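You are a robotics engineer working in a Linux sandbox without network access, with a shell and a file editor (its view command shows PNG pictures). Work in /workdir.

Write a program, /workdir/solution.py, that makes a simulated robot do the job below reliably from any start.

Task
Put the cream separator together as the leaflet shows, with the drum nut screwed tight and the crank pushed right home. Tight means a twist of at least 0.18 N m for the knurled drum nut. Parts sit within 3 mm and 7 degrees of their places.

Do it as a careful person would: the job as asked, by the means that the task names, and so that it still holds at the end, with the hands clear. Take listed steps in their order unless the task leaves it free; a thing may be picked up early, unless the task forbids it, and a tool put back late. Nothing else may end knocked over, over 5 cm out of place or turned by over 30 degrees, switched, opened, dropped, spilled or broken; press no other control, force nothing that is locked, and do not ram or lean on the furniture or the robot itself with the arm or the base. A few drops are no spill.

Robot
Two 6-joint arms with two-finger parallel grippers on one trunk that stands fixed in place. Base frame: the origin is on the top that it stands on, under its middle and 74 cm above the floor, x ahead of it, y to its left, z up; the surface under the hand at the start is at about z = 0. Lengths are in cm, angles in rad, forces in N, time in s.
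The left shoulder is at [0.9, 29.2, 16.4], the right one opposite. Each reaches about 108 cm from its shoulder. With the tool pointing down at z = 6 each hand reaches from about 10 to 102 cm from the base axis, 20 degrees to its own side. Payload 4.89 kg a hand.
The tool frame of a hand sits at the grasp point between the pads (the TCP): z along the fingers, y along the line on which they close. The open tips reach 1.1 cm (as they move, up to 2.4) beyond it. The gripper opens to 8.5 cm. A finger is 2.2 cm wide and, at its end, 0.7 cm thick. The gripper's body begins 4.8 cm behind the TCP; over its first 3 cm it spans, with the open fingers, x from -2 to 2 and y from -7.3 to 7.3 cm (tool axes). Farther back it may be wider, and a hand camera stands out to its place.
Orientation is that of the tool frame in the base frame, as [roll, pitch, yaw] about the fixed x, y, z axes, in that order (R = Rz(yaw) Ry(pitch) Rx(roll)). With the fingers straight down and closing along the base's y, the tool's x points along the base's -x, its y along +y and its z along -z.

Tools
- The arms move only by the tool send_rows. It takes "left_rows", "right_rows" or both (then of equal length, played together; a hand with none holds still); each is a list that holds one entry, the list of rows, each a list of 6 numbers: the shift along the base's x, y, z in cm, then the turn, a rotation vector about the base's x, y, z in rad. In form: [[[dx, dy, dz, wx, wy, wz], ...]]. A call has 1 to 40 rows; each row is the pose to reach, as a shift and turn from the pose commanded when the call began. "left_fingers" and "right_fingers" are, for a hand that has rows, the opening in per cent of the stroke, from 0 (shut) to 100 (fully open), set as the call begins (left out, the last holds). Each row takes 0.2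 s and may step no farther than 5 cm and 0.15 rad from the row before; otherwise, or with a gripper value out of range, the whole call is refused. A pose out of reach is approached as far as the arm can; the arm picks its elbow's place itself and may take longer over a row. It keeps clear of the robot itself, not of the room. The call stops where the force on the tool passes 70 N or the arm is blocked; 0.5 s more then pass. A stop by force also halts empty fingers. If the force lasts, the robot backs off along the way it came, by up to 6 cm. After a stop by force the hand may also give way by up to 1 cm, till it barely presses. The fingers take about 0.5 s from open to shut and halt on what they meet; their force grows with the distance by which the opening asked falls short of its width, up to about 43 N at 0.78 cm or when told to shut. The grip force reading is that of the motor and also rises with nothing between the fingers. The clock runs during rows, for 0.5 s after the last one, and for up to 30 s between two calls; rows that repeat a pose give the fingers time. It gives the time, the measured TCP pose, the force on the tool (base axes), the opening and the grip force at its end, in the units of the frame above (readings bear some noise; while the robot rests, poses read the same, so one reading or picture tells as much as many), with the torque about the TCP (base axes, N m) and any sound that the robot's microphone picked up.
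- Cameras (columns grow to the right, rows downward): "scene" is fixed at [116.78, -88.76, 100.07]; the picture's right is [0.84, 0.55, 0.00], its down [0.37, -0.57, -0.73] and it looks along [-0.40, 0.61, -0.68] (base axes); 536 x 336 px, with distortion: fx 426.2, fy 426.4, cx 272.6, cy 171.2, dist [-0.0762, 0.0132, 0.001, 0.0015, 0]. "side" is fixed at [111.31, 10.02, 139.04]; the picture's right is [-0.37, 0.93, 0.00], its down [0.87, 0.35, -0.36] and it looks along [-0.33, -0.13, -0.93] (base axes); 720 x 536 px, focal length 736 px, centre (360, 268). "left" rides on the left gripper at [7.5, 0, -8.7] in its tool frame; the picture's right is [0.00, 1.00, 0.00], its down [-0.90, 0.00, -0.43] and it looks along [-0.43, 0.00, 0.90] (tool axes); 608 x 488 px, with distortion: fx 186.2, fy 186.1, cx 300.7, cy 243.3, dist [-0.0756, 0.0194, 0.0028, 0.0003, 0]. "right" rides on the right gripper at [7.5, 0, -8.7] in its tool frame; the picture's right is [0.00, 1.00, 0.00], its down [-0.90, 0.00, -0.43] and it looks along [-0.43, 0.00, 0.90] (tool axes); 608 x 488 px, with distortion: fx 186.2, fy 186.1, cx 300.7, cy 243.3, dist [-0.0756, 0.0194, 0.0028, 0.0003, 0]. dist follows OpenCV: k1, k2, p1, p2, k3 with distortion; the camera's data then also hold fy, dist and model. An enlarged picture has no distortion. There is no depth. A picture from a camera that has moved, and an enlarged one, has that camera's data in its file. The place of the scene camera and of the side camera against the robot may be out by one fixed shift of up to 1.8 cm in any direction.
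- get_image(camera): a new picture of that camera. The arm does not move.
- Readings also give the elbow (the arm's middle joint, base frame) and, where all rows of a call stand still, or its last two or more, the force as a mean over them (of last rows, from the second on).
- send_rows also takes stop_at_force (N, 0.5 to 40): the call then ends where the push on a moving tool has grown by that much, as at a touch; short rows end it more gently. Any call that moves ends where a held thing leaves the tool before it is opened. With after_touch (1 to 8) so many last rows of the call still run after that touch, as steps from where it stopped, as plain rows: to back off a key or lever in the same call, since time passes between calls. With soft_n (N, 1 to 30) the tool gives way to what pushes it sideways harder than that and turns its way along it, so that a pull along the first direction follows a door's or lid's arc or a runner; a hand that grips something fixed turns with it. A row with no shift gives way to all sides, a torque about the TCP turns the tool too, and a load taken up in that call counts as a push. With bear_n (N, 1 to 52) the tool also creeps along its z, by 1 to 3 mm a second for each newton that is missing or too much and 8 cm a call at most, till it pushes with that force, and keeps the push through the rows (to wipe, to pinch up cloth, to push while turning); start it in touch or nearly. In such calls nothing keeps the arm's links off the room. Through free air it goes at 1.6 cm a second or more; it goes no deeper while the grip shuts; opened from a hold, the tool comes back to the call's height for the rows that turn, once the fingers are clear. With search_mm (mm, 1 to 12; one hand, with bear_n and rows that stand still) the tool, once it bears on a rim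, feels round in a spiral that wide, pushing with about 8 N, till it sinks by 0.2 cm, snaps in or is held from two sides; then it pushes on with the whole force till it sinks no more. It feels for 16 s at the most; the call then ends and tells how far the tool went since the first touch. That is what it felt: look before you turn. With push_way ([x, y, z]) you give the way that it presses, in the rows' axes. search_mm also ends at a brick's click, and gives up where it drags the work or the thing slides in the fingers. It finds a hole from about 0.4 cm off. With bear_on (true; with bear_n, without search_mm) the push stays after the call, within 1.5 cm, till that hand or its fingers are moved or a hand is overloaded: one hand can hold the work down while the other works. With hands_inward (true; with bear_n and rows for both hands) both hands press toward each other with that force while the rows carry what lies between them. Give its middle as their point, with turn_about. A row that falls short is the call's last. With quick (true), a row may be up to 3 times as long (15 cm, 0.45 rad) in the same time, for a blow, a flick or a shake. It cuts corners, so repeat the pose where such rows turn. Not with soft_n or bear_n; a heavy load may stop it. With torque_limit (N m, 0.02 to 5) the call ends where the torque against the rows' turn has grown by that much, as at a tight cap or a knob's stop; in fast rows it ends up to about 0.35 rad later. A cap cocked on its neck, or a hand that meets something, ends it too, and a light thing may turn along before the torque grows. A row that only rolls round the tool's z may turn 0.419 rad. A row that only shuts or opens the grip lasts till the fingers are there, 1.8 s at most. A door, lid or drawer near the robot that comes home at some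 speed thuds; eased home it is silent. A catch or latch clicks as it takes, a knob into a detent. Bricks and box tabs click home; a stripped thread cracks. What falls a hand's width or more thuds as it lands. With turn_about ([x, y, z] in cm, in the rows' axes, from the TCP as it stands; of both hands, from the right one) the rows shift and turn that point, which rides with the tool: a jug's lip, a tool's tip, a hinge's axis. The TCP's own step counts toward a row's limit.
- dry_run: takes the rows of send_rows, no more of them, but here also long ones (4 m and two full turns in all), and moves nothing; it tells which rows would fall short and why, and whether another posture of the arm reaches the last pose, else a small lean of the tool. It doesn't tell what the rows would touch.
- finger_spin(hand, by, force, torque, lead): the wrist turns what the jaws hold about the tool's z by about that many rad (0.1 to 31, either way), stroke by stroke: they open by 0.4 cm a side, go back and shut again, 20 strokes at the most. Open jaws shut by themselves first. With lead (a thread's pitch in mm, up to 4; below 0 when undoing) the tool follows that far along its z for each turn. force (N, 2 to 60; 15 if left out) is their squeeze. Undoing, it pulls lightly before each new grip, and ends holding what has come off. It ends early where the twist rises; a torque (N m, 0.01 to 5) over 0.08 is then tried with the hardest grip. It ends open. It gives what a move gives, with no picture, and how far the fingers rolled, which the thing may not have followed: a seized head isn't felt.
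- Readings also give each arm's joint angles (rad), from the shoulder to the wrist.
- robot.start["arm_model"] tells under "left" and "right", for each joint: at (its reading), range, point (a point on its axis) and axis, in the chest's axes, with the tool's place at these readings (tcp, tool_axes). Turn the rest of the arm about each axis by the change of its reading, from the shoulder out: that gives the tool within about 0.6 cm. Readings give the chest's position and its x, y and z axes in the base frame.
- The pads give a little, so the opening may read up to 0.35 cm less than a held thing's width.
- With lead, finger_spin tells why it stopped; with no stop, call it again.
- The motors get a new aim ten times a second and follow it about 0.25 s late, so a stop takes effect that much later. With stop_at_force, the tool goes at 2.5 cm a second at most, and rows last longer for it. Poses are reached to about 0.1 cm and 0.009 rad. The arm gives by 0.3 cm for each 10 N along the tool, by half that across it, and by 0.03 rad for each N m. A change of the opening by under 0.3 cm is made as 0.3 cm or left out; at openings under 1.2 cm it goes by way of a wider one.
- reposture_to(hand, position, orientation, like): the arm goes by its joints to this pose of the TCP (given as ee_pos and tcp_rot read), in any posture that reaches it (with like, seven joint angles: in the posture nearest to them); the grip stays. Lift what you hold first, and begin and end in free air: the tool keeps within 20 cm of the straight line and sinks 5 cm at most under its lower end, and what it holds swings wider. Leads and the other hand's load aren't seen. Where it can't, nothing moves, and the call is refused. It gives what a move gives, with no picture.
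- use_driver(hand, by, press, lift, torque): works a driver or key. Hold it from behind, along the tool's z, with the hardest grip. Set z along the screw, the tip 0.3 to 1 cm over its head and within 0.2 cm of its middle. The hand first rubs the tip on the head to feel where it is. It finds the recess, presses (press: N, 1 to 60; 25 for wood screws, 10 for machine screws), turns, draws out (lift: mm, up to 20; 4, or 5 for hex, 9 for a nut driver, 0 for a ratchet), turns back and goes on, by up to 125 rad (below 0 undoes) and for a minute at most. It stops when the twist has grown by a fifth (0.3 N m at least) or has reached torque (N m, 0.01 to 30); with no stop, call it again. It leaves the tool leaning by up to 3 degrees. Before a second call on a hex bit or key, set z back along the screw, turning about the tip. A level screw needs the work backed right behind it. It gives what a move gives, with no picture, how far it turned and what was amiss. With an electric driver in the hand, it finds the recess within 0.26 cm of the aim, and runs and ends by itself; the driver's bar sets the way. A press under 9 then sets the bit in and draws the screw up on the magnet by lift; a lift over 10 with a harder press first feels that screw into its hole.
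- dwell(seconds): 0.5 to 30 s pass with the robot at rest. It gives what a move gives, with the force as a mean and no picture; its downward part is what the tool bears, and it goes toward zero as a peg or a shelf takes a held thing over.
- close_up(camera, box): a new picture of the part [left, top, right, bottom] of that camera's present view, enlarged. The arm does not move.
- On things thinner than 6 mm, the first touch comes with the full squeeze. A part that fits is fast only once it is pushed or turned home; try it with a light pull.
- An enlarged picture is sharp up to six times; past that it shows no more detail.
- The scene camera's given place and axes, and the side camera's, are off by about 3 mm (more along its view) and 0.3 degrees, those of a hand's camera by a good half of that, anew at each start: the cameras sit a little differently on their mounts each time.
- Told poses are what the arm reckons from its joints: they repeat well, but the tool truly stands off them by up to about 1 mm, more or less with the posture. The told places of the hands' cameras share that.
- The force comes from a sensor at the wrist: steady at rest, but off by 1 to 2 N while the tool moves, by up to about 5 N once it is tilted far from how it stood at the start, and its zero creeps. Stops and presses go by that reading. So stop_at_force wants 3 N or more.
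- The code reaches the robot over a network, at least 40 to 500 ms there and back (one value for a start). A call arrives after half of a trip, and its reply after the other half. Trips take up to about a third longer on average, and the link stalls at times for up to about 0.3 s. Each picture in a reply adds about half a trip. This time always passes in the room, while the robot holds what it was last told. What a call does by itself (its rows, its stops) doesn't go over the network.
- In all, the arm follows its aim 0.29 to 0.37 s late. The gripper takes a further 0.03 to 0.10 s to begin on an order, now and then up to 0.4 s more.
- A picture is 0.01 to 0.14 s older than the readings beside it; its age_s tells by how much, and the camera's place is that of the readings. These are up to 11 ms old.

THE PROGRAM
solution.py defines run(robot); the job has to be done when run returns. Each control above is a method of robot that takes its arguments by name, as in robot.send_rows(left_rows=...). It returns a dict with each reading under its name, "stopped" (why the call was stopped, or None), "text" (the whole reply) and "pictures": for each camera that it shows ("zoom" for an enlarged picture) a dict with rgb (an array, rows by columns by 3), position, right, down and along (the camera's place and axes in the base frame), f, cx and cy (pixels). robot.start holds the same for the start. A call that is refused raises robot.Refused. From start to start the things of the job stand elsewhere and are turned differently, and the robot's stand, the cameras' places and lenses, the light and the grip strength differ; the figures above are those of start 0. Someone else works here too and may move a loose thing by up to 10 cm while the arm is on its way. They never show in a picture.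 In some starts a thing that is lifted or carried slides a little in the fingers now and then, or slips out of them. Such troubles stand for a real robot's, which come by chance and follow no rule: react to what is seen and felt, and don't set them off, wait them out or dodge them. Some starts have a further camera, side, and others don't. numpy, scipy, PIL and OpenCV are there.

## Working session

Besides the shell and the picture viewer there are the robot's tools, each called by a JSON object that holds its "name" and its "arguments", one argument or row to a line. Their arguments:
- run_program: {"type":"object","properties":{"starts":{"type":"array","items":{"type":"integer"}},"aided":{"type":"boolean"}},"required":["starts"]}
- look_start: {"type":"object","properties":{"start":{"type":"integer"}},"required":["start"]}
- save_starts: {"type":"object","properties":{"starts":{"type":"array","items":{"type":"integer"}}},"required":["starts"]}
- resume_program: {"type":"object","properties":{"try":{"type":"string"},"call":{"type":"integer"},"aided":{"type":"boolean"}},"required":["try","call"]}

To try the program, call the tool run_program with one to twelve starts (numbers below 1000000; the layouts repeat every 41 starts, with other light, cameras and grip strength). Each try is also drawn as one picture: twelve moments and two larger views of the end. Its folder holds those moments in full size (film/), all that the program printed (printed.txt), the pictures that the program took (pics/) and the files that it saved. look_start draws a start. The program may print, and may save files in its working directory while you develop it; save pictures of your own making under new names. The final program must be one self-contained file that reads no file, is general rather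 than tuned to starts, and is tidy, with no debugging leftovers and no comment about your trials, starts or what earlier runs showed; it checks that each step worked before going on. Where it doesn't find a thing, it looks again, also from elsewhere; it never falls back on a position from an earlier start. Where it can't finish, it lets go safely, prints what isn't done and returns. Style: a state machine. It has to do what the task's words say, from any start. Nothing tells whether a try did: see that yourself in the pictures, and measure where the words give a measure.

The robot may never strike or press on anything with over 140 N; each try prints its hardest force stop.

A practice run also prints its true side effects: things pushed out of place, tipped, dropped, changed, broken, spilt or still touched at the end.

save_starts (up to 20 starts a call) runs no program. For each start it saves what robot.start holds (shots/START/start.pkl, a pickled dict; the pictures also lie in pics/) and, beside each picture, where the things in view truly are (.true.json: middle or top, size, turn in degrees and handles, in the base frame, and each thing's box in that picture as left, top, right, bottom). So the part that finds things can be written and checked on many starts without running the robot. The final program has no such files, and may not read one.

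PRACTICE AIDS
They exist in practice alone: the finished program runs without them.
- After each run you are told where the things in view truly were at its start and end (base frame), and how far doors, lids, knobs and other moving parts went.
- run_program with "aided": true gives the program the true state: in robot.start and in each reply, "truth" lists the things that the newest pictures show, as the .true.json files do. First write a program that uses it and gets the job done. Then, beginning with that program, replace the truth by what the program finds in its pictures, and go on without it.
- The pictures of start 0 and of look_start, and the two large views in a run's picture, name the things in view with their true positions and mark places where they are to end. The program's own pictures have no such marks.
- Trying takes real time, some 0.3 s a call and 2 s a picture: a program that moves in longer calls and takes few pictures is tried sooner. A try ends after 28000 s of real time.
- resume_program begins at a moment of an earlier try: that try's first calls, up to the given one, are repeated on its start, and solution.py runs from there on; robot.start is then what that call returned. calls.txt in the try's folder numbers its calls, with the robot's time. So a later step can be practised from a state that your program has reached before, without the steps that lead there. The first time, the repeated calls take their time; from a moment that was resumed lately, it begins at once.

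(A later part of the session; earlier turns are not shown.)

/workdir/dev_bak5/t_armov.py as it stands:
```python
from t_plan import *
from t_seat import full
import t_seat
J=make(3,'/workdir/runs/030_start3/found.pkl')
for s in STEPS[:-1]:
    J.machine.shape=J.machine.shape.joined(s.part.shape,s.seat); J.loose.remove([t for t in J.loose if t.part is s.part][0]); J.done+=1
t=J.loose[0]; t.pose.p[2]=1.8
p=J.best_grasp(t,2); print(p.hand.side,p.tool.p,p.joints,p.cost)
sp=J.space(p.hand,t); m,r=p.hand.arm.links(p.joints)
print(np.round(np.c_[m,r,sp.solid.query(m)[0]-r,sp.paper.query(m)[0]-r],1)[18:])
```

View /workdir/runs/044_start49/film.png

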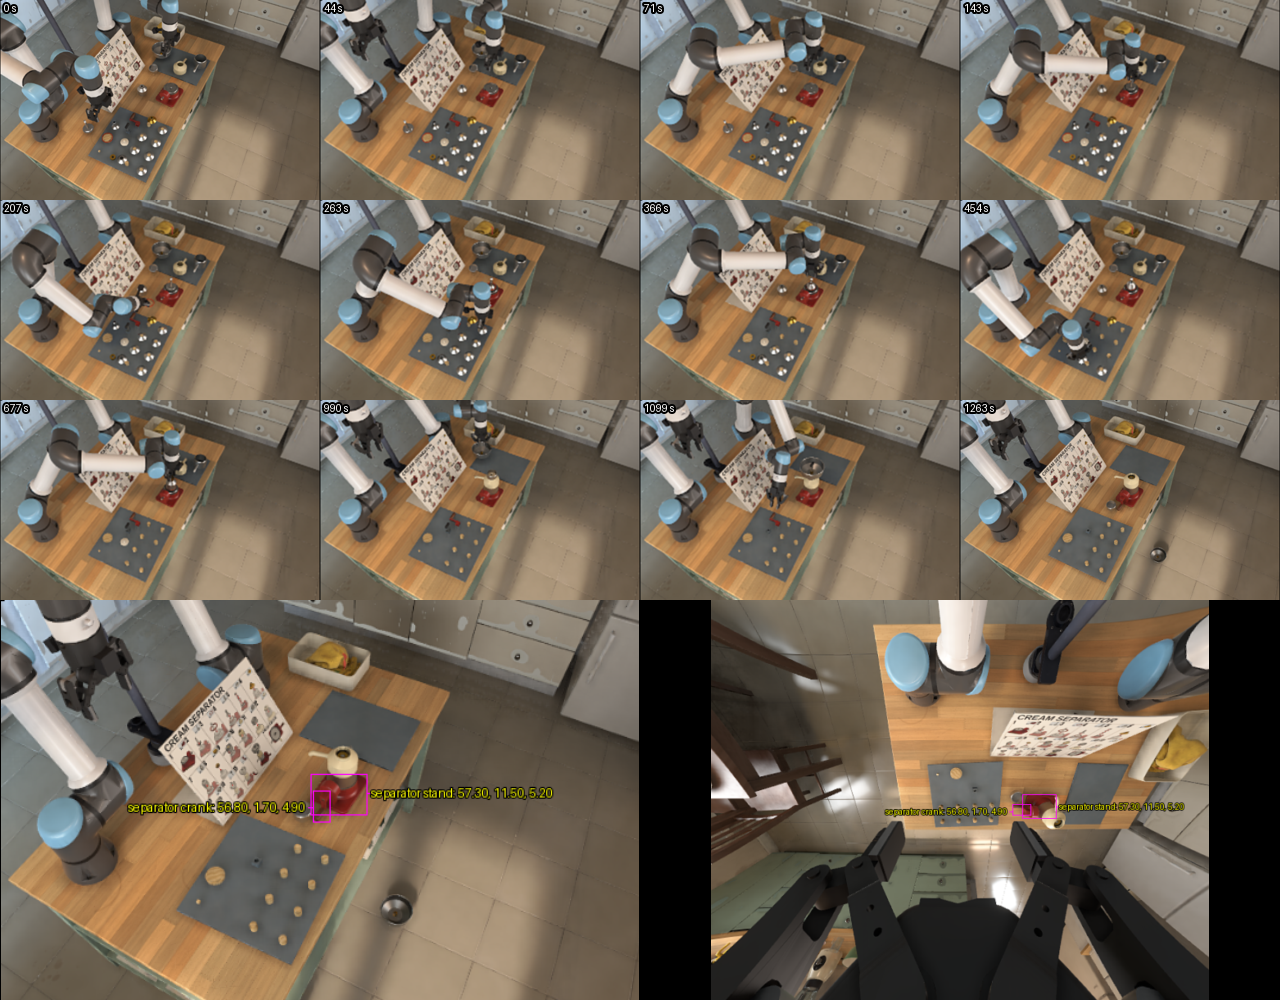

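```bash
cd /workdir/dev; cat g_plan.py
```

```text
# ---------------------------------------------------------------- planning

STEEPEST = np.radians(76)  # the tool's greatest lean from the vertical


class Space:
    """The room that the things and the other arm leave to a hand."""

    def __init__(self, hand, other_arm, other_joints, things):
        self.hand, self.arm = hand, hand.arm
        self.slabs = [thing for thing in things if thing.part in (tray, mat)]
        clouds = [thing.points[thing.shape.points[:, 2] > 1] if thing in self.slabs else thing.points
                  for thing in things if thing.part is not leaflet]
        solid = np.vstack([*clouds, -100 * Z])
        paper = np.vstack([*[thing.points[::3] for thing in things if thing.part is leaflet], -100 * Z])
        self.points = np.vstack([solid, paper])
        self.tree, self.solid, self.paper = cKDTree(self.points), cKDTree(solid), cKDTree(paper)
        self.other, self.other_radii = other_arm.links(other_joints)
        hand_points = other_arm.chain(other_joints)[2](gripper(8.5).points[::100])
        self.other = np.vstack([self.other, hand_points])
        self.other_radii = np.r_[self.other_radii, np.ones(len(hand_points))]

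    def floor(self, points, margin=0.3):
        return floor_under(points, self.slabs, margin)

    def headroom(self, points):
        """How far the lowest of these points is over what lies under it."""
        low = points[points[:, 2] < points[:, 2].min() + 1]
        return float((low[:, 2] - self.floor(low)).min())

    def gripper_room(self, tool, opening):
        """The least distance from the gripper to a thing, up to 1."""
        shape = gripper(opening)
        near = tool.inv()(self.points[self.tree.query_ball_point(tool(shape.middle), shape.radius + 1)])
        near = near[((near > shape.hull.min(axis=0) - 1) & (near < shape.hull.max(axis=0) + 1)).all(axis=1)]
        return float(shape.distance(Pose(), near).min(initial=1.0))

    def room(self, points):
        """The least distance from these points to a thing, the bench or the other arm, up to 3."""
        things = self.tree.query(points, distance_upper_bound=3)[0].min()
        arm = (np.linalg.norm(points[::12, None] - self.other, axis=2) - self.other_radii).min() - 3
        return min(things, self.headroom(points), arm, 3.0)

    def arm_room(self, joints):
        """The least room round the arm's links, and how far the upper arm, which may if it is steep, brushes the leaflet aside."""
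        middles, radii = self.arm.links(joints)
        other = (np.linalg.norm(middles[:, None] - self.other, axis=2) - self.other_radii).min(axis=1) - 3
        paper, give = self.paper.query(middles)[0] - 0.5, (radii >= 5) * np.interp(joints[1], (0.45, 0.8), (8, 0))
        room = np.min([self.solid.query(middles)[0], other, middles[:, 2] - 0.8, paper + give], axis=0)
        return float((room - radii).min()), float(np.max(radii - paper, initial=0))

    def posture(self, tool, shifts, sweep=0.0):
        """The joints for a pose that the arm can take and leave by these shifts, and what the posture costs; or None."""
        joints = self.arm.solve(tool)
        if joints is None or joints[5] + sweep > self.arm.high[5] - 0.1:
            return None
        shifted = [self.arm.solve(tool.shifted(shift), joints) for shift in shifts]
        if any(other is None for other in shifted):
            return None
        rooms, brushes = zip(*[self.arm_room(other) for other in [joints, *shifted]])
        spare = np.minimum(joints - self.arm.low, self.arm.high - joints).min()
        stretch = crowding(joints[2] - 0.35, 0.5) + crowding(abs(np.sin(joints[4])) - 0.3, 0.3)
        cost = crowding(min(rooms), 4) + 1.2 * max(brushes) + crowding(spare, 0.5) + stretch
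        return (joints, cost) if min(rooms) > 1.0 else None


def crowding(room, wanted):
    """What it costs to have less room than wanted."""
    return 3 * np.maximum(1 - room / wanted, 0) ** 2


def lean_of(tool):
    return np.pi - tool.tilt


class Plan:
    """A pose for a hand's tool and what it costs, with the joints for it, the grip and the thing's pose in the tool."""

    def __init__(self, cost, hand, tool, joints, grip=None, hold=None):
        self.cost, self.hand, self.tool, self.joints, self.grip, self.hold = cost, hand, tool, joints, grip, hold


def plan_release(space, grip, hold, poses, back, joints, sweep=0.0, good=0.0):
    """The best of these poses in which to let a held thing go. It comes to them from back (a vector) away."""
    tools = [pose @ hold.inv() for pose in poses]
    start, best = space.arm.chain(joints)[2], None
    tools.sort(key=lambda tool: np.linalg.norm(rotvec_of(tool.R @ start.R.T)))
    for tool in tools:
        if lean_of(tool) > STEEPEST or space.headroom(tool(gripper(grip.open).hull)) < 0.05:
            continue
        posture = space.posture(tool, [back + 2 * Z, 5 * grip.way_out(tool)], sweep)
        if posture is None:
            continue
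        cost = posture[1] + 0.08 * np.abs(posture[0] - joints).sum() + 0.3 * lean_of(tool)
        if best and cost >= best.cost:
            continue
        shifts = [0.3 * unit(back), 0.35 * back, 0.7 * back, back, 3 * grip.way_out(tool)]
        room = min(space.gripper_room(tool.shifted(shift), grip.open) for shift in shifts)
        body = gripper(grip.open).points[::5]
        cost += crowding(room, 0.5) + crowding(space.room(tool(body[body[:, 2] < -4.5])), 2)
        if room > 0.08 and (best is None or cost < best.cost):
            best = Plan(cost, space.hand, tool, posture[0], grip, hold)
            if cost < good:
                break
    return best


def plan_seating(space, grip, hold, step, machine, joints, good=0.0):
    """How to bring a held part to its place on the machine (a pose). One that is to be turned is held end on."""
    if step.sweep and hold.axis[2] > -0.99:
        return None
    drop = step.drop + grip.drop
    seat = machine @ step.seat.shifted(step.way * drop)
    poses = [seat @ Pose(R=turn(Z * yaw)) for yaw in np.arange(0, FULL - 0.01, step.part.period or np.pi / 8)]
    return plan_release(space, grip, hold, poses, machine.R @ step.way * (step.travel - drop), joints, step.sweep, good)


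def plan_foot(space, goal, joints):
    """A low pose on the way to a high goal, from which the hand can rise straight up with what it holds; or None."""
    hand, plans = space.hand, []
    load = hand.hold(hand.held.shape.points[::3])
    body, apart = np.vstack([gripper(hand.opening).points[::7], load]), (hand.load.p - (goal @ hand.hold).p) * [1, 1, 0]
    depths = np.arange(0, goal(load)[:, 2].min() - max(hand.pose(load)[:, 2].min(), 5.5), 1.5)
    for out, aside in itertools.product(np.arange(7, min(np.linalg.norm(apart) - 2, 20), 2.5), (0, 0.5, -0.5, 1, -1)):
        column = [goal.shifted(turn(Z * aside) @ unit(apart) * out - Z * depth) for depth in depths]
        column = list(itertools.takewhile(lambda tool: space.room(tool(body)) > 2.2, column))
        posture = len(column) > 3 and space.posture(column[-1], [Z * 0.75 * len(column)])
        if posture and abs(posture[0][5] - joints[5]) < 1.5:
            plans.append(Plan(posture[1] + 0.2 * out + abs(aside) - len(column), hand, column[-1], posture[0]))
    return min(plans, key=lambda plan: plan.cost, default=None)


def plan_push(space, point, way, back):
    """How to push with the side of the shut fingers, just under a point, against the level direction way, from back away."""
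    tips, plans = gripper(0.0).points[gripper(0.0).points[:, 2] > tip_reach(0.0) - 0.01], []
    for lean, aside, roll in itertools.product((0.08, 0.15, 0.3, 0.6, 0.9), (0, 0.6, -0.6, 1.2, -1.2), (1, -1)):
        tool = Pose(R=turn(Z * (heading(way) + aside)) @ turn(Y * lean) @ DOWN @ np.diag([roll, roll, 1]))
        depth = tool(tips) @ way
        tool = tool.shifted(point - Z * (0.9 if aside else 0.65) - tool(tips)[depth < depth.min() + 0.05].mean(axis=0))
        posture = space.posture(tool, [way * back, way * back + 2 * Z])
        if posture and space.gripper_room(tool.shifted(way * 0.5), 0.0) > 0.5:
            moves = 0.1 * np.abs(posture[0] - space.hand.joints).sum()
            plans.append(Plan(posture[1] + 3 * lean + 3 * abs(aside) + moves, space.hand, tool, posture[0]))
    return min(plans, key=lambda plan: plan.cost, default=None)


def plan_pour(space, hold, spots):
    """Where to roll a held thing over about the tool's axis, as low over one of these spots as can be; or None."""
    body, plans = gripper(6.0).points[::7], []
    body = np.vstack([body @ turn(Z * angle) for angle in np.arange(12) * FULL / 12])
    for (spot, cost), yaw in itertools.product(spots, np.arange(12) * FULL / 12):
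        R = turn(Z * yaw) @ hold.R.T
        tool = Pose(spot + Z * (1.2 - (body @ R[2]).min()), R)
        posture = space.room(tool(body)) > 0.3 and space.posture(tool, [4 * Z])
        if posture:
            plans.append(Plan(cost + posture[1], space.hand, tool, posture[0]))
    return min(plans, key=lambda plan: plan.cost, default=None)


def plan_drag(space, thing, bench, shunned):
    """How to set the shut fingers on a thing, and the level direction in which it has most room; or None.

    Directions like a shunned one count for less.
    """
    points, inward = thing.points, unit(np.r_[bench.mean(axis=0) - thing.middle[:2], 0])

    def freedom(way):
        room = sum(space.tree.query(points[::3] + way * d, distance_upper_bound=2)[0].clip(0, 2).min() for d in (1, 2.5, 4))
        return room + way @ inward - 2 * sum(way @ other > 0.7 for other in shunned)

    way = max((level(angle) for angle in np.arange(12) * FULL / 12), key=freedom)
    aim, plans = thing.middle + 0.3 * thing.shape.radius * way, []
    for point in sorted(points[::max(len(points) // 60, 1)], key=lambda point: np.linalg.norm((point - aim)[:2])):
        top = points[np.linalg.norm((points - point)[:, :2], axis=1) < 1.0, 2].max()
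        for yaw in np.arange(-3, 5) * np.pi / 4:
            tool = pointing_down(np.r_[point[:2], top + tip_reach(0.0)], yaw)
            own = gripper(0.0).distance(tool.shifted(Z * 0.6), points).min()
            posture = own > 0.2 and space.gripper_room(tool, 0.0) > 0.3 and space.posture(tool, [4 * Z, 4 * way])
            if posture:
                room = min(space.gripper_room(tool.shifted(way * d), 0.0) for d in (0, 2, 4))
                plans.append(Plan(posture[1] + crowding(room, 1) + 0.1 * abs(yaw), space.hand, tool, posture[0]))
        if plans:
            return min(plans, key=lambda plan: plan.cost), way
    return None


def free_spots(space, thing, bench):
    """A few flat places with room for this thing, each with its cost. bench gives two corners of the bench's top."""
    reach = min(thing.shape.radius, 4)
    spots = np.stack(np.meshgrid(*[np.arange(low + reach + 2, high - reach - 2, 1.5) for low, high in bench.T], [0.0]), -1).reshape(-1, 3)
    spots[:, 2] = space.floor(spots, reach)
    room = cKDTree(space.points[:, :2]).query(spots[:, :2])[0] - reach
    usable = (room > 0.8) & (spots[:, 2] == space.floor(spots, -reach))
    overhead, brink = space.tree.query(spots + 18 * Z)[0], np.abs(spots[:, None, :2] - bench).min(axis=(1, 2))
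    costs = (0.02 * np.linalg.norm(spots - thing.middle, axis=1) + 0.5 * (crowding(room, 7) + crowding(overhead, 22))
             + crowding(brink, 14) + crowding(spots[:, 0] - bench[0, 0], 25))
    chosen = []
    for i in np.flatnonzero(usable)[np.argsort(costs[usable])]:
        if len(chosen) < 8 and all(np.linalg.norm(spots[i] - other) > 9 for other, _ in chosen):
            chosen.append((spots[i], costs[i]))
    return chosen


def grasps(thing, grips):
    """The poses of the tool that may take a thing as it lies, each with its cost and grip."""
    pose = thing.pose
    if thing.part.period == 0 and pose.tilt > 0.05:
        pose = pose @ Pose(R=turn(Z * heading(np.cross(pose.R.T @ Z, Z))))
    for grip in grips:
        for cost, local in grip.holds:
            tool = pose @ local
            if lean_of(tool) < STEEPEST - 0.08 and abs(tool.R[2, 1]) < 0.45:
                yield cost + lean_of(tool) ** 2 + 2 * abs(tool.R[2, 1]), tool, grip


def plan_grasp(space, thing, tool, grip):
    """The plan to take a thing with the tool at this pose, or None if there is no room for it."""
    out = grip.way_out(tool)
    if min(space.headroom(tool(gripper(w).hull)) for w in (grip.open, grip.width)) < 0.04:
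        return None
    if min(gripper(grip.open).distance(tool.shifted(out * d), thing.points).min() for d in (0, 1, 2.5)) < 0.03:
        return None
    room = min(space.gripper_room(tool.shifted(shift), grip.open) for shift in (0 * out, 2 * out, 4 * out, 2.5 * Z))
    posture = space.posture(tool, [6 * Z, 6 * out]) if room > 0.12 else None
    if posture is None:
        return None
    cost = crowding(room, 1.0) + posture[1] + 0.05 * abs(posture[0][5] - space.hand.joints[5])
    return Plan(cost, space.hand, tool, posture[0], grip, tool.inv() @ thing.pose)


class Handling:
    """A search for a cheap chain of grasps and set-downs that brings a part to its place on the machine.

    Each branch is a generator that yields what it expects the whole chain to cost before it does more work; the
    branch that expects least goes on.
    """

    DETOUR = 8.0  # what a set-down and a new grasp cost
    FAIR = 1.5  # a set-down or a later grasp that costs less than this is followed up at once

    def __init__(self, spaces, step, machine, axes, spots):
        self.spaces, self.step, self.part, self.machine, self.spots = spaces, step, step.part, machine, spots
        self.queue, self.order, self.visited, self.seatings, self.places = [], itertools.count(), set(), {}, {}
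        self.chain, self.cost = None, np.inf
        self.rests = [*self.part.rests, *([] if self.part.at_rest(axes) else [axes])]  # it may be moved as it lies
        self.followed = [0] * len(self.rests)  # set-downs that led nowhere so far make more of their kind wait
        self.aside = None  # some way to put the part down

    def advance(self, branch):
        expected = next(branch, None)
        if expected is not None:
            heapq.heappush(self.queue, (expected, next(self.order), branch))

    def solve(self):
        """The first plan of the chain, or None."""
        for _ in range(150000):
            if self.queue and not self.chain:
                self.advance(heapq.heappop(self.queue)[2])
        return self.chain and self.chain[0]

    def key(self, label, pose):
        return (label, *np.round(np.r_[pose.p, pose.axis, pose.R[:, 0] * bool(self.part.period)], 2))

    def seating(self, space, grip, hold):
        """What it costs to bring the part to its place, held like this."""
        key = self.key(space, hold)
        if key not in self.seatings:
            plan = plan_seating(space, grip, hold, self.step, self.machine, space.hand.joints, good=0.5)
            self.seatings[key] = plan.cost if plan else np.inf
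        return self.seatings[key]

    def onward(self, lying, spaces, limit):
        """The least that it costs, up to limit, to take the part as it lies and bring it straight to its place.

        The grasp is tried in each of spaces; with none, it only has to clear the ground.
        """
        for cost, tool, grip in sorted(grasps(lying, self.part.grips), key=lambda grasp: grasp[0]):
            if cost < limit and tool(gripper(grip.open).hull)[:, 2].min() > lying.bottom:
                for space in self.spaces:
                    total = cost + self.seating(space, grip, tool.inv() @ lying.pose)
                    if total < limit and space in spaces:
                        plan = plan_grasp(space, lying, tool, grip)
                        total += max(plan.cost - self.FAIR, 0) if plan else np.inf
                    limit = min(limit, total)
        return limit

    def outlooks(self):
        """For each of the part's rests, the least that it costs to go on from there."""
        least = [self.onward(Thing(self.part, resting(self.part.shape, R)), (), 2 * self.DETOUR) for R in self.rests]
        return np.minimum(least, min(least) + self.DETOUR)

    def take(self, space, thing, grips, cost=0.0, chain=(), shunned=()):
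        """Adds the ways to take a thing with one hand. Those like a shunned pose of the tool cost more."""
        for more, tool, grip in grasps(thing, grips):
            more += 1.5 * sum(np.trace(tool.R @ other.R.T) > 2.75 for other in shunned)
            self.advance(self.grasp(space, thing, tool, grip, cost + more, chain))

    def grasp(self, space, thing, tool, grip, cost, chain):
        yield cost
        hold = tool.inv() @ thing.pose
        seating = self.seating(space, grip, hold)
        ahead = seating if seating < np.inf else self.DETOUR + min(self.outlooks)
        yield cost + ahead
        plan = self.key(space, hold) not in self.visited and plan_grasp(space, thing, tool, grip)
        if plan:
            cost, chain = cost + plan.cost - self.FAIR * bool(chain), (*chain, plan)
            yield cost + ahead - 0.25
            if seating < np.inf:
                self.chain, self.cost = chain, cost + seating
            else:
                self.put(space, grip, plan.hold, cost, chain)

    def put(self, space, grip, hold, cost=0.0, chain=()):
        """Adds the ways to put the held part down in one of its rests. It may topple the last of the way."""
        if self.key(space, hold) in self.visited:
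            return
        self.visited.add(self.key(space, hold))
        for rank, rest in enumerate(self.rests):
            if not self.part.period:
                rest = rest @ turn(Z * (heading(-rest[2]) - heading(hold.R[2])))
            fingers, rights = rest @ hold.R[2], self.part.rights * (rest[2, 2] > 0.99)
            lean = np.arccos(np.clip(-fingers[2], -1, 1))
            for topple in {max(lean - limit, 0) for limit in np.radians([58, 70]) if lean - limit <= rights}:
                R = turn(unit(np.cross(fingers, -Z)) * topple) @ rest
                for (spot, more), yaw in itertools.product(self.spots, np.arange(12) * FULL / 12):
                    more += self.DETOUR + 3 * topple + 5 * max(lean - topple - 1.02, 0)
                    held, lying = (resting(self.part.shape, turn(Z * yaw) @ axes, gap) for axes, gap in ((R, 0.15), (rest, 0)))
                    held, lying = (pose.shifted(spot - pose(self.part.shape.middle) * [1, 1, 0]) for pose in (held, lying))
                    self.advance(self.release(space, grip, hold, rank, held, lying, cost + more, chain))

    def release(self, space, grip, hold, rank, held, lying, cost, chain):
        yield cost + self.outlooks[rank]
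        place = self.key(rank, lying)
        if place not in self.places:
            thing = Thing(self.part, lying)
            clear = space.tree.query(thing.points[::3], distance_upper_bound=1)[0].min() > 0.8
            self.places[place] = self.onward(thing, self.spaces, min(self.outlooks) + self.DETOUR) if clear else None
        ahead, charged = self.places[place], -1
        if ahead is None:
            return
        while charged < self.followed[rank] and place not in self.visited:
            charged = self.followed[rank]
            yield cost + ahead + 0.5 * charged
        joints = chain[-1].joints if chain else space.hand.joints
        plan = place not in self.visited and plan_release(space, grip, hold, [held], 3 * Z, joints)
        if plan:
            cost, self.aside = cost + plan.cost - self.FAIR, self.aside or plan
            yield cost + ahead + 0.5 * charged
            if place not in self.visited:
                self.visited.add(place)
                self.followed[rank] += 1
                for taker in self.spaces:
                    self.take(taker, Thing(self.part, lying), self.part.grips, cost + 0.5 * (taker is not space), (*chain, plan))


def plan_route(space, goal, opening, joints=None):
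    """Legs that take the hand, and what it holds, up, across and down to goal by the lowest clear way; or None.

    Where no straight way across is clear, it goes round.
    """
    hand, arm = space.hand, space.arm
    joints = arm.solve(goal, joints)
    if joints is None or space.arm_room(joints)[0] < 0.5:
        return None
    allowed = max(space.arm_room(end)[1] for end in (hand.joints, joints)) + 0.5
    body = np.vstack([gripper(width).points[::7] for width in {hand.opening, hand.opening if opening is None else opening}])
    if hand.held:
        body = np.vstack([body, hand.hold(hand.held.shape.points[::3])])

    def corners(pose, seed):
        for rise in (0, 2, 4.5, 8, 12, 17, 23, 30):
            corner = pose.shifted(Z * rise)
            seed = arm.solve(corner, seed)
            if seed is None or (rise and space.arm_room(seed)[0] < 0):
                return
            if space.room(corner(body)) > 0.5:
                yield rise, corner, seed

    def across(first, last):
        (_, a, from_joints), (_, b, to_joints) = first, last
        count = int(max(np.linalg.norm(b.p - a.p) / 2, np.abs(to_joints - from_joints).max() / 0.15)) + 2
        between = np.linspace(from_joints, to_joints, count + 1)[1:-1]
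        poses = [arm.chain(joints)[2] for joints in between]
        for i in sorted(range(len(poses)), key=lambda i: (i % 4, abs(i - count / 2))):
            from_ends = min(np.linalg.norm(poses[i].p - end.p) + 8 * np.linalg.norm(rotvec_of(poses[i].R @ end.R.T))
                            for end in (a, b))
            room, brush = space.arm_room(between[i])
            if space.room(poses[i](body)) < min(0.4 + 0.3 * from_ends, 2) or room < 0.3 or brush > allowed:
                return None
        return [*poses, b]

    def detours(pairs):
        chance = np.random.default_rng(0)
        for spread in np.linspace(0.1, 0.6, 400 if pairs else 0):
            first, last = pairs[chance.integers(len(pairs))]
            via = first[2] + chance.uniform(0.2, 0.8) * (last[2] - first[2]) + chance.normal(0, spread, 6) * [1, 1, 1, 1, 0.5, 0.5]
            pose = arm.chain(via)[2]
            if lean_of(pose) < STEEPEST and arm.solve(pose, via) is not None and space.room(pose(body)) > 2.5:
                yield first, (0, pose, via), last

    pairs = sorted(itertools.product(corners(hand.pose, hand.joints), corners(goal, joints)), key=lambda pair: pair[0][0] + pair[1][0])
    for stops in itertools.chain(pairs, detours(pairs)):
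        paths = list(itertools.takewhile(bool, itertools.starmap(across, zip(stops, stops[1:]))))
        if len(paths) == len(stops) - 1:
            return [stops[0][1]] * (stops[0][0] > 0) + paths + [goal] * (stops[-1][0] > 0)
    return None
```

```bash
cd /workdir/dev; cat d_arm.py; grep -h -E "leant|thud|stopped|blocked" /workdir/runs/044_*/log.txt | cut -c1-260 | head -40
```

```text
# -------------------------------------------------------------------- arms

class Arm:
    """An arm's kinematics, from the model that the robot gives."""

    JOINTS = [0, 1, 3, 4, 5, 6]

    def __init__(self, start, side):
        model = start["arm_model"][side]
        chest = Pose(start["chest position"], np.transpose(start["chest axes"]))
        self.home = np.array(model["at"])[self.JOINTS]
        self.low, self.high = np.array(model["range"])[self.JOINTS].T
        self.points = chest(np.array(model["point"])[self.JOINTS])
        self.axes = unit(np.array(model["axis"])[self.JOINTS]) @ chest.R.T
        axes = Rotation.from_matrix(np.transpose(model["tool_axes"])).as_matrix()
        self.tool = chest @ Pose(model["tcp"], axes)

    def chain(self, joints):
        """The joints' points and axes, and the tool's pose."""
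        R, shift, points, axes = np.eye(3), np.zeros(3), [], []
        for point, axis, angle in zip(self.points, self.axes, joints - self.home):
            points.append(R @ point + shift)
            axes.append(R @ axis)
            R = R @ turn(axis * angle)
            shift = points[-1] - R @ point
        return np.array(points), np.array(axes), Pose(shift, R) @ self.tool

    def solve(self, goal, seed=None):
        """Joint angles for a pose of the tool, with the elbow up, or None."""
        if seed is None:
            upright_goal = Pose(goal.p - 24 * goal.axis - 24 * Z, swing(goal.axis, -Z) @ goal.R)
            seed = self.home.copy()
            swung = heading(upright_goal.p - self.points[0]) - heading(self.tool.p - self.points[0])
            seed[0] += swung * self.axes[0, 2]
            seed[5] += (upright_goal.yaw - self.tool.yaw - swung) * self.axes[5, 2]
        joints = np.array(seed, float)
        for _ in range(25):
            points, axes, tool = self.chain(joints)
            error = np.r_[(goal.p - tool.p) / 30, cv2.Rodrigues(goal.R @ tool.R.T)[0].ravel()]
            if np.abs(error).max() < 1e-3:
                joints[5] = wrap(joints[5])
                inside = (joints > self.low + 0.06).all() and (joints < self.high - 0.06).all()
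                sound = joints[2] > 0.35 and np.sin(joints[4]) * np.sign(self.home[4]) > 0.3
                return joints if inside and sound else None
            J = np.c_[np.cross(axes, tool.p - points) / 30, axes].T
            step = np.linalg.solve(J.T @ J + 1e-4 * np.eye(6), J.T @ error)
            joints += step / max(1.0, np.abs(step).max() / 0.5)
        return None

    def links(self, joints):
        """Spheres (middles, radii) that cover the arm from its shoulder to the gripper's body."""
        (base, shoulder, elbow, wrist1, wrist2, flange), _, tool = self.chain(joints)
        side = unit(shoulder - base)
        upper, wrist3 = elbow + 13.1 * side, flange - 10 * tool.axis
        capsules = [(base, shoulder + 2 * side, 6), (shoulder, upper, 5), (upper + 2 * side, elbow + 2 * side, 6),
                    (elbow, wrist1, 4.2), (wrist1 - 2 * side, wrist2, 4.5), (wrist2 + 0.2 * (wrist2 - wrist3), wrist3, 4.5),
                    (wrist3 - 2 * tool.axis, flange, 4.4)]
        spheres = np.vstack([np.c_[np.linspace(a, b, n), np.full(n, radius)] for a, b, radius in capsules
                             for n in [int(np.linalg.norm(b - a) / 2.5) + 2]])
        return spheres[:, :3], spheres[:, 3]

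    c65  {bear_n: 5.0, torque_limit: 0.1} -> [57.4, 10.47, 15.36] w1.15 F[0.6, 0.4, -1.1] T[-0.05, 0.06, -0.02] load [57.44, 10.45, 6.05] y5 t0.2 stopped in row 8 (right hand): the torque grew by the amount asked; the commanded pose is now the measured one
    c290 finger_spin {by: 14.0, force: 25.0, torque: 0.3, lead: 1.5} -> [57.57, 10.41, 17.11] w4.36 F[0.8, -0.4, 0.8] T[0.06, 0.1, 0.0] load [57.37, 10.48, 14.6] y28 t2.6 fingers rolled: 4.067 | strokes: 4 | stopped: the twist at the wrist rose to the torque a
    c395  {} -> [55.64, -12.27, 6.2] w0.00 F[0.6, 0.0, 1.1] T[-0.05, 0.18, 0.02] load [57.84, -10.66, 3.98] y-53 t90.9 stopped in row 6 (left hand): the held thing left the tool; the commanded pose is now the measured one
    c65  {bear_n: 5.0, torque_limit: 0.1} -> [51.74, 2.01, 15.13] w1.20 F[-0.3, -0.3, -1.2] T[0.04, -0.03, 0.01] load [51.64, 2.1, 5.89] y12 t0.2 stopped in row 5 (right hand): the torque grew by the amount asked; the commanded pose is now the measured one
    c140  {} -> [69.65, -27.57, 10.11] w2.31 F[-0.1, -0.7, -0.4] T[0.08, -0.02, 0.01] load [69.56, -27.61, 6.53] y20 t0.3 stopped in row 10 (right hand): the held thing left the tool; the commanded pose is now the measured one
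    c255  {} -> [51.81, 1.84, 31.93] w2.31 F[-0.2, -0.5, 0.4] T[0.09, -0.02, 0.01] load [51.81, 1.83, 28.38] y50 t0.1 heard: thud, thud | stopped in row 11 (right hand): the held thing left the tool; the commanded pose is now the measured one
    c416  {} -> [54.66, -32.61, 8.0] w0.00 F[-0.6, -0.5, 0.6] T[0.08, -0.09, 0.02] load [54.74, -32.58, 5.39] y55 t0.6 stopped in row 9 (right hand): the held thing left the tool; the commanded pose is now the measured one
    c456 finger_spin {by: 14.0, force: 25.0, torque: 0.3, lead: 1.5} -> [51.88, 1.98, 16.95] w4.24 F[-0.7, -0.1, -0.1] T[0.0, -0.1, 0.03] load [51.87, 2.1, 14.11] y-126 t1.0 fingers rolled: 4.468 | strokes: 4 | stopped: the twist at the wrist rose to the torqu
    c628  {} -> [44.89, -18.85, 14.1] w0.00 F[-1.1, -2.5, -2.0] T[0.4, -0.23, 0.04] load [42.36, -19.31, 12.05] y-31 t89.3 stopped in row 4 (left hand): the held thing left the tool; the commanded pose is now the measured one
    c64  {bear_n: 5.0, torque_limit: 0.1} -> [60.69, 0.44, 15.13] w1.20 F[0.1, 0.1, -1.0] T[-0.02, 0.02, -0.02] load [60.65, 0.34, 5.87] y7 t0.1 stopped in row 5 (right hand): the torque grew by the amount asked; the commanded pose is now the measured one
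    c288 finger_spin {by: 14.0, force: 25.0, torque: 0.3, lead: 1.5} -> [60.73, 0.44, 16.94] w4.28 F[0.2, 0.3, 0.3] T[-0.09, 0.0, -0.03] load [60.69, 0.29, 14.47] y33 t1.8 fingers rolled: 4.206 | strokes: 4 | stopped: the twist at the wrist rose to the torque 
    c430  {} -> [52.26, -16.99, 8.89] w2.96 F[-1.2, 1.0, 0.3] T[-0.11, -0.22, 0.12]  the left forearm leant on something, up to 17 N
    c432  {left_fingers: 35.29} -> [45.62, -14.05, 6.22] w2.96 F[-1.1, 0.0, -0.3] T[-0.05, -0.13, 0.05]  the left forearm leant on something, up to 17 N
    c63  {bear_n: 5.0, torque_limit: 0.1} -> [57.4, 13.89, 15.41] w1.16 F[0.2, 0.0, 0.0] T[0.04, 0.04, 0.03] load [57.5, 13.86, 6.26] y7 t0.2 stopped in row 8 (right hand): the torque grew by the amount asked; the commanded pose is now the measured one
    c281 finger_spin {by: 14.0, force: 25.0, torque: 0.3, lead: 1.5} -> [57.19, 13.78, 17.13] w4.35 F[-0.9, -0.1, 0.2] T[0.12, -0.11, 0.0] load [57.22, 13.77, 14.59] y-128 t1.9 fingers rolled: 4.52 | strokes: 4 | stopped: the twist at the wrist rose to the tor
    c402  {} -> [51.97, -7.97, 8.17] w3.00 F[0.4, 0.6, -1.7] T[-0.13, 0.18, 0.02]  the left forearm leant on something, up to 8 N | heard: thud, thud, thud, thud
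    c63  {bear_n: 5.0, torque_limit: 0.1} -> [48.0, 19.71, 15.28] w1.15 F[0.6, 0.2, -0.2] T[0.01, 0.03, 0.01] load [48.02, 19.72, 6.14] y-5 t0.3 stopped in row 7 (right hand): the torque grew by the amount asked; the commanded pose is now the measured one
    c287 finger_spin {by: 14.0, force: 25.0, torque: 0.3, lead: 1.5} -> [47.97, 19.72, 17.02] w4.28 F[0.2, -0.7, 0.3] T[0.11, 0.02, -0.01] load [47.94, 19.56, 14.68] y49 t1.4 fingers rolled: 4.276 | strokes: 4 | stopped: the twist at the wrist rose to the torq
    c293  {left_fingers: 100.0} -> [66.48, 43.42, 11.21] w8.51 F[0.5, -0.7, 0.6] T[0.11, 0.07, 0.02]  the left upper arm leant on something, up to 4 N
    c299  {stop_at_force: 4.0} -> [66.7, 43.4, 7.27] w8.51 F[0.4, 0.1, 0.7] T[-0.02, 0.06, 0.02]  the left upper arm leant on something, up to 5 N
    c289  {torque_limit: 0.22} -> [43.88, 9.93, 16.97] w2.88 F[1.3, 1.0, -0.1] T[-0.12, 0.12, 0.1] load [43.95, 9.91, 14.34] y-103 t1.8 stopped in row 12 (right hand): the torque grew by the amount asked; the commanded pose is now the measured one
    c450  {bear_n: 8.0, search_mm: 3.0} -> [43.9, 20.9, 8.84] w1.99 F[-3.5, 8.0, -0.7] T[-0.31, -0.24, 0.21] load [43.9, 18.59, 7.41] y90 t1.3 the left tool went since the first touch: [-0.19, -0.05, 0.0] | stopped in row 5 (left hand): it sank and bears again
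    c280 finger_spin {by: 14.0, force: 25.0, torque: 0.3, lead: 1.5} -> [55.42, 11.88, 16.92] w4.37 F[0.4, 0.8, 2.0] T[-0.13, 0.03, 0.0] load [55.3, 11.78, 14.3] y-92 t1.0 fingers rolled: 3.979 | strokes: 4 | stopped: the twist at the wrist rose to the torque 
    c283 finger_spin {by: 14.0, force: 25.0, torque: 0.3, lead: 1.5} -> [51.91, 5.72, 16.89] w4.29 F[0.2, 0.1, 0.1] T[0.01, 0.01, 0.0] load [52.03, 5.83, 14.35] y-10 t2.4 fingers rolled: 4.294 | strokes: 4 | stopped: the twist at the wrist rose to the torque a
    c129  {} -> [55.46, -3.99, 11.51] w2.21 F[-0.4, -0.2, 0.4] T[0.03, -0.01, 0.03] load [55.46, -4.0, 8.01] y18 t0.3 stopped in row 6 (left hand): the held thing left the tool; the commanded pose is now the measured one
    c338 finger_spin {by: 14.0, force: 25.0, torque: 0.3, lead: 1.5} -> [50.33, 4.87, 16.79] w4.32 F[0.4, -0.4, -0.4] T[0.06, 0.07, 0.03] load [50.33, 4.73, 14.28] y83 t1.7 fingers rolled: 6.44 | strokes: 5 | stopped: the twist at the wrist rose to the torque 
    c63  {bear_n: 5.0, torque_limit: 0.1} -> [50.94, 5.75, 15.49] w1.21 F[0.5, -0.5, 0.0] T[0.13, 0.08, 0.02] load [51.0, 5.79, 6.32] y35 t0.2 stopped in row 6 (right hand): the torque grew by the amount asked; the commanded pose is now the measured one
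    c185  {right_fingers: 25.88} -> [63.33, -6.91, 4.31] w2.73 F[-2.7, 0.1, 14.8] T[0.14, 0.26, -0.02]  stopped in row 1 (right hand): the force on the tool passed its limit at 70 N (the readings are from after the stop); the commanded pose is now the measured
    c279  {} -> [51.04, 5.83, 28.14] w2.01 F[0.7, -0.6, -0.3] T[0.11, 0.14, -0.01] load [51.04, 5.88, 24.75] y16 t0.3 heard: thud | stopped in row 12 (right hand): the held thing left the tool; the commanded pose is now the measured one
    c374 finger_spin {by: 14.0, force: 25.0, torque: 0.3, lead: 1.5} -> [50.81, 5.89, 16.83] w4.25 F[0.5, -1.0, 0.8] T[0.19, 0.08, 0.02] load [50.87, 5.72, 14.4] y-28 t2.2 fingers rolled: 4.136 | strokes: 4 | stopped: the twist at the wrist rose to the torque 
    c388  {} -> [61.11, 18.86, 12.09] w0.00 F[-0.1, 0.2, -0.2] T[-0.03, 0.0, 0.0] load [61.11, 18.93, 5.67] y31 t0.3 stopped in row 10 (left hand): the held thing left the tool; the commanded pose is now the measured one
```

```bash
cd /workdir/dev; sed -n 272,512p h_job.py
```

```text
        """Looks for a part in an area, however it lies, and makes sure of it from close by. Tells whether it is there."""
        found = locate(part, sights, area, self.known)[:3] if sights else []
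        for thing in found:
            if thing.support > SEEN * 0.6:
                self.loose.append(thing)
                views, spot = self.look_round(thing.points, thing.top + 5), thing.middle
                self.loose.remove(thing)
                rivals = [settle(other, views, self.known) for other in found if np.linalg.norm(other.middle - spot) < 2.5]
                best = max(rivals, key=lambda rival: rival.support)
                if best.support > SEEN:
                    self.loose.append(best)
                    return True
        return False

    def stand_off(self, plan, thing, distance):
        """Takes the open hand to where its finger tips are this far short of the thing."""
        out = plan.grip.way_out(plan.tool)
        inside = (thing.points @ out).max() - (plan.tool(gripper(plan.grip.open).hull) @ out).min()
        return self.travel(plan.tool.shifted(out * (min(inside, 3.5) + distance)), plan.grip.open, plan.joints)

    def reach_for(self, plan, thing):
        """Brings the open fingers round a thing. Tells whether they got there."""
        hand, out = self.hand, plan.grip.way_out(plan.tool)
        if not self.stand_off(plan, thing, 1.0):
            return False
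        for force in (4.0, 5.0):
            hand.creep(plan.tool, out, force=force)
            if np.linalg.norm(hand.pose.p - plan.tool.p) < 0.2:
                return True
        hand.move(hand.pose.shifted(out * 3), step=1.5)
        return False

    def poke(self, thing, grips, stroke, force):
        """Sets the shut fingers by a thing, as one of grips tells, and takes them through the shifts of a stroke.

        Gives how far they got.
        """
        hand, space = self.hand, self.space(without=thing)
        plans = filter(None, (plan_grasp(space, thing, tool, grip) for _, tool, grip in grasps(thing, grips)))
        plan = min(plans, key=lambda plan: plan.cost, default=None)
        if plan is None or not self.reach_for(plan, thing):
            return np.zeros(3)
        hand.play([plan.tool.shifted(shift) for shift in stroke], stop_at_force=force)
        reached = hand.pose.p - plan.tool.p
        hand.move(hand.pose.shifted(0.3 * (Z - unit(stroke[-1]) * [1, 1, 0])), hand.pose.shifted(Z * 3), step=1.5)
        return reached

    def let_go(self, distance, first=0 * Z):
        """Opens the fingers and draws them off, after a first shift."""
        hand, grip = self.hand, self.plan.grip
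        hand.fingers(grip.open)
        hand.held, free = None, hand.pose.shifted(first)
        hand.move([free, free.shifted(grip.way_out(free) * distance)], step=2.0)

    # ---- states

    def survey(self):
        """Finds the stand, learns both cameras' places on it, and finds all other things."""
        right, left = self.hands
        self.use(left)
        for shift in ((0, 0), (-6, -5), (5, 6)):
            self.fixtures, sights = self.fixtures or self.find_leaflet(shift), {}
            for hand in (left, right):
                self.use(hand)
                sights[hand] = self.overlook(shift)
            middle = [TopView(views[-1]) for views in sights.values() if views]
            found = find([stand], [(middle, np.array([(30, -20), (75, 32)]))], self.fixtures, [(SEEN / 2, ())])
            self.machine = found[0] if found else None
            if found and self.calibrate_camera(left) and self.calibrate_camera(right):
                break
            left.correction = right.correction = Pose()
        else:
            return State.FINISH
        for hand in self.hands:
            for view in itertools.chain(*sights[hand]):
                view.camera = view.camera @ hand.correction
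        halves = {hand: [TopView(views) for views in sights[hand]] for hand in self.hands}
        for part, hand, area, rounds in ((mat, left, [(35, 15), (70, 55)], FIXTURE_ROUNDS),
                                         (tray, right, [(25, -50), (55, -10)], FIXTURE_ROUNDS),
                                         (tub, left, [(10, 40), (50, 80)], [(0.1, FIXTURE_ROUNDS[0][1])])):
            self.fixtures += find([part], [(halves[hand], np.array(area))], self.fixtures, rounds)
        self.fixtures += [Thing(pedestal, thing.pose) for thing in self.fixtures if thing.part is tray]
        self.loose = find(self.missing(), [(halves[hand], AREAS[hand.side]) for hand in self.hands], self.known)
        for hand in self.hands:
            for part in self.missing():
                self.gather(part, sights[hand], AREAS[hand.side])
        under = np.vstack([thing.points[:, :2] for thing in self.known if thing.part is not tub])
        self.bench = np.array([under.min(axis=0) - [0, 4], under.max(axis=0) + [0, 4]])
        return State.CHOOSE

    def choose(self):
        """Picks the thing, the hand and the grasp for the present step."""
        things = [thing for thing in self.loose if thing.part is self.step.part]
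        if self.brushed:
            return State.FOLLOW_LEAFLET
        if not things:
            return State.SEARCH
        on_machine = [thing for thing in things if self.machine.shape.distance(self.machine.pose, thing.points[::5]).min() < 0.6]
        things, options = on_machine or things, []
        if self.step.part is crank and self.engaged(things[0]):
            self.loose.remove(things[0])
            return State.PUSH_HOME
        for thing in sorted(things, key=lambda thing: thing.pose.tilt + 0.01 * np.linalg.norm(thing.middle - self.machine.middle)):
            plan = self.best_grasp(thing, hands=2)
            options += [(thing, plan)] if plan else []
            if plan and plan.cost < 2:
                break
        if not options:
            self.target = things[0]
            return State.STEP_BACK if on_machine and self.step.part is milk_float and self.pours < 3 else State.DRAG
        self.target, self.plan = min(options, key=lambda option: option[1].cost)
        self.use(self.plan.hand)
        return State.APPROACH

    def approach(self):
        """Goes over the thing, looks whether and just how it lies there, and plans the grasp anew."""
        thing, plan = self.target, self.plan
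        if not self.stand_off(plan, thing, 3.5):
            self.shunned.append(plan.tool)
            return self.retry("no way to it", State.CHOOSE if len(self.shunned) % 3 else State.DRAG)
        if not self.measure(thing):
            self.loose.remove(thing)
            return self.mislaid("it isn't where it was", thing.middle)
        self.plan = self.best_grasp(thing)
        if self.on_pedestal(thing) and (self.plan is None or thing.pose.tilt < TIPPED):
            self.shunned += [plan.tool] * bool(self.tries)
            return State.TIP
        return State.GRIP if self.plan else self.retry("no way to take it")

    def tip(self):
        """Nudges the seal's rim off its pedestal and presses it down, so that the far side rises and a finger fits inside."""
        hand, ring = self.hand, self.target
        ring.pose = upright(np.r_[ring.pose.p[:2], LEVELS[2]])
        pinch = self.best_grasp(ring)
        if pinch is None:
            return self.retry("no way to take it")
        high = pinch.tool(Z * tip_reach(0.5) + X * 1.1 * np.sign(-pinch.tool.R[2, 0])) - ring.pose.p
        ring.pose = upright(ring.pose.p, heading(-high))
        out, shares = ring.pose.R[:, 0], np.arange(1, 13)[:, None] / 12
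        nudged = self.poke(ring, BEHIND_RIM, 1.2 * out * shares, 4.0)
        ring.pose = ring.pose.shifted(out * max(nudged @ out - 0.3, 0))
        if not self.poke(ring, ON_RIM, 0.25 * out * shares ** 3 - 0.82 * Z * shares, 11.0).any():
            self.shunned.append(pinch.tool)
            return self.retry("no way to tip it")
        ring.pose = ring.pose.turned(turn(np.cross(Z, out) * 0.28))
        self.plan, self.tries = pinch, self.tries + 1
        return State.APPROACH if self.tries < TRIES else State.FINISH

    def drag(self):
        """Drags a thing that the fingers can't get round toward free ground."""
        thing = self.target
        options = filter(None, [plan_drag(self.space(hand, thing), thing, self.bench, self.dragged) for hand in self.hands])
        plan, way = min(options, key=lambda option: option[0].cost + (option[0].hand is not self.hand), default=(None, None))
        if plan:
            self.use(plan.hand)
            self.dragged.append(way)
            if self.travel(plan.tool.shifted(Z * 2.5), 0.0, plan.joints):
                hand = self.hand
                hand.creep(plan.tool.shifted(-Z * 0.8), Z, force=3.0)
                hand.play([hand.pose.shifted(way * 0.4 * (i + 1)) for i in range(10)], bear_n=4, soft_n=8)
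                hand.move(hand.pose.shifted(Z * 4), step=1.5)
        self.loose.remove(thing)
        return self.mislaid("there is no room to take it", thing.middle)

    def grip(self):
        """Takes the thing and lifts it clear."""
        hand, thing, plan = self.hand, self.target, self.plan
        self.loose.remove(thing)
        reached = self.reach_for(plan, thing)
        if reached:
            hand.fingers(plan.grip.ask)
        if not reached or not self.holds():
            if reached:
                self.let_go(4)
            self.loose.append(thing)
            self.shunned.append(plan.tool)
            return self.retry("the fingers missed it", State.CHOOSE if len(self.shunned) % 3 else State.DRAG)
        hand.held, hand.hold = thing, hand.pose.inv() @ plan.tool @ plan.hold
        if thing.part is nut and self.engaged(thing):
            return State.TIGHTEN
        hand.move(hand.pose.shifted(Z * 2.5), step=1.0)
        if not self.holds():
            return self.lost(in_the_air=False)
        return State.POUR if plan.grip is TO_POUR else State.CARRY

    def carry(self):
        """Brings the part before its place, if it can go there as it is held. It stays low till it is by the machine."""
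        hand, step, space = self.hand, self.step, self.space()
        plan = plan_seating(space, self.plan.grip, hand.hold, step, self.machine.pose, hand.joints)
        if plan is None:
            return State.SET_DOWN
        self.plan = plan
        goal = plan.tool.shifted(self.way * (step.travel - self.drop + 0.5))
        foot = plan_foot(space, goal, plan.joints)
        if foot:
            self.travel(foot.tool, joints=foot.joints)
        arrived = self.holds() and self.travel(goal, joints=plan.joints)
        if not self.holds():
            return self.lost()
        return State.AIM if arrived else State.SET_DOWN

    def set_down(self):
        """Puts the part on a free spot, to take it anew. One that has slid out of its grip goes down by feel."""
        hand, thing = self.hand, self.hand.held
        plan = self.best_set_down()
        if plan is None:
            return State.FINISH
        self.travel(plan.tool.shifted(Z * (2 if self.holds() else 5)), joints=plan.joints)
        aimed, sure = plan.tool @ hand.hold, self.holds()
        if hand.opening < plan.grip.ask + 0.15:
            return self.lost()
        sure = sure and self.see_load()
        goal = aimed @ hand.hold.inv() if sure else plan.tool
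        hand.creep(goal.shifted((hand.pose.p - goal.p) * [1, 1, 0] - Z * 1.2), Z, [1.2], force=3.0)
        thing.pose, self.spot = hand.load, hand.load(thing.shape.middle)
        sure = sure and self.holds() and thing.part.at_rest(thing.pose.R)
        self.let_go(5)
        self.loose += [thing] if sure else []
        blocked, self.misses = self.misses >= 3, 0
        return self.retry("put down to be taken anew", State.HUNT if not sure else State.INSPECT if blocked else State.CHOOSE)

    def see_load(self, views=()):
        """Looks how the held thing sits in the fingers. Tells whether it shows there."""
        hand, thing, others = self.hand, self.hand.held, [(self.machine.shape, self.machine.pose)]
        views, best = [hand.look(hand.load(thing.shape.hull), 0.9), *views], Fit(hand.load)
        tool, pads = hand.pose, hand.pose(Z * (tip_reach(hand.opening) - 0.5))
        for shift, angle in [(0, 0), (0.6, 0), (0, 0.2), (0, -0.2), (1.2, 0), (0.6, 0.4), (0.6, -0.4)]:
            start = hand.load.shifted(-Z * shift).turned(turn(tool.R[:, 1] * angle), pads)
            fit = fit_shape(thing.shape, start, views, (0.3, 0.1, 0.2, 0.04, 0.1, 0.06), others, frame=tool.R)
            best = fit if fit.support > best.support + 0.03 else best
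            if best.support > SEEN * 1.5:
                break
        hand.hold = tool.inv() @ best.pose
        return best.support > SEEN * 0.8

    def aim(self):
        """Looks at the part and the machine, and sets the part right before its place."""
        hand, step, machine = self.hand, self.step, self.machine
        top = machine.points[np.linalg.norm(machine.points - hand.load.p, axis=1) < 16]
        if not self.follow_machine([hand.look(top, 0.5)], (hand.held.shape, hand.load)):
            return State.FIND_STAND
```

```bash
cd /workdir/runs/044_start49; ls | grep -v "^o[0-9]"; ls film; sed -n 398,405p calls.txt | cut -c1-400; ls pics | tail -50 | tr '\n' ' '; cat /workdir/dev/t_armov.py; cat /workdir/dev/t_lean.py
```

```text
calls.txt
film
film.png
found.pkl
log.txt
pics
printed.txt
solution.py
00_0s.png
01_44s.png
02_71s.png
03_143s.png
04_207s.png
05_263s.png
06_366s.png
07_454s.png
08_677s.png
09_990s.png
10_1099s.png
11_1263s.png
398 1082.7 s close_up
399 1083.4 s close_up
400 1098.4 s send_rows
401 1098.5 s close_up
402 1103.0 s send_rows
403 1103.0 s close_up
404 1120.4 s send_rows
405 1123.5 s send_rows
433_zoom.json 433_zoom.png 440_zoom.json 440_zoom.png 441_zoom.json 441_zoom.png 442_zoom.json 442_zoom.png 447_zoom.json 447_zoom.png 448_zoom.json 448_zoom.png 450_zoom.json 450_zoom.png 453_zoom.json 453_zoom.png 459_zoom.json 459_zoom.png 465_zoom.json 465_zoom.png 468_zoom.json 468_zoom.png 474_zoom.json 474_zoom.png 475_zoom.json 475_zoom.png 476_zoom.json 476_zoom.png 484_zoom.json 484_zoom.png 485_zoom.json 485_zoom.png 487_zoom.json 487_zoom.png 489_zoom.json 489_zoom.png 491_zoom.json 491_zoom.png 492_zoom.json 492_zoom.png 499_zoom.json 499_zoom.png 500_zoom.json 500_zoom.png 502_zoom.json 502_zoom.png 504_zoom.json 504_zoom.png 506_zoom.json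 506_zoom.png from t_plan import *
ims=[]
for n,cam in ((9,'side'),(0,'side'),(9,'scene'),(0,'scene')):
    J=Job(Fake(n)); v=View(J.link.robot.start['pictures'][cam]); k=1 if cam=='side' else 1.35
    im=cv2.resize(v.rgb[:,:,::-1],None,fx=k,fy=k)
    for h in J.hands:
        for m,r in zip(*h.arm.links(h.joints)):
            u,w=v.project(m)*k; cv2.circle(im,(int(u),int(w)),int(r*v.scale(m)*k),(0,255,0),1,cv2.LINE_AA)
    ims.append(im)
cv2.imwrite('/tmp/a.png',montage(ims,2))
from t_plan import *
import re
def where(n,side,p,j,done=19):
    job=make(n,'/workdir/runs/037_start%d/found.pkl'%n)
    for s in STEPS[:done]: job.machine.shape=job.machine.shape.joined(s.part.shape,s.seat)
    job.loose=[]
    h=[h for h in job.hands if h.side==side][0]; job.hand=h
    sp=job.space(); j=np.array(j); tool=h.arm.chain(j)[2]
    j=h.arm.solve(Pose(p,tool.R),j); m,r=h.arm.links(j)
    d=sp.paper.query(m)[0]-r; i=d.argmin(); e=sp.solid.query(m)[0]-r; k=e.argmin()
    print(n,np.round(j,2),'paper %.1f sphere %d/%d r%.1f'%(d[i],i,len(m),r[i]),np.round(m[i],1),np.round(sp.paper.data[sp.paper.query(m[i])[1]],1),'solid %.1f r%.1f'%(e[k],r[k]),np.round(m[k],1),sp.arm_room(j))
where(13,'right',[43.92,22.89,8.89],[0.9,1.0,0.7,1.3,1.9,-0.5])
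where(13,'right',[44.06,24.01,9.27],[0.9,1.0,0.7,1.3,1.9,-0.5])
where(31,'right',[43.33,0.38,6.02],[0.8,0.7,1.5,1.6,2.1,-0.6])
```

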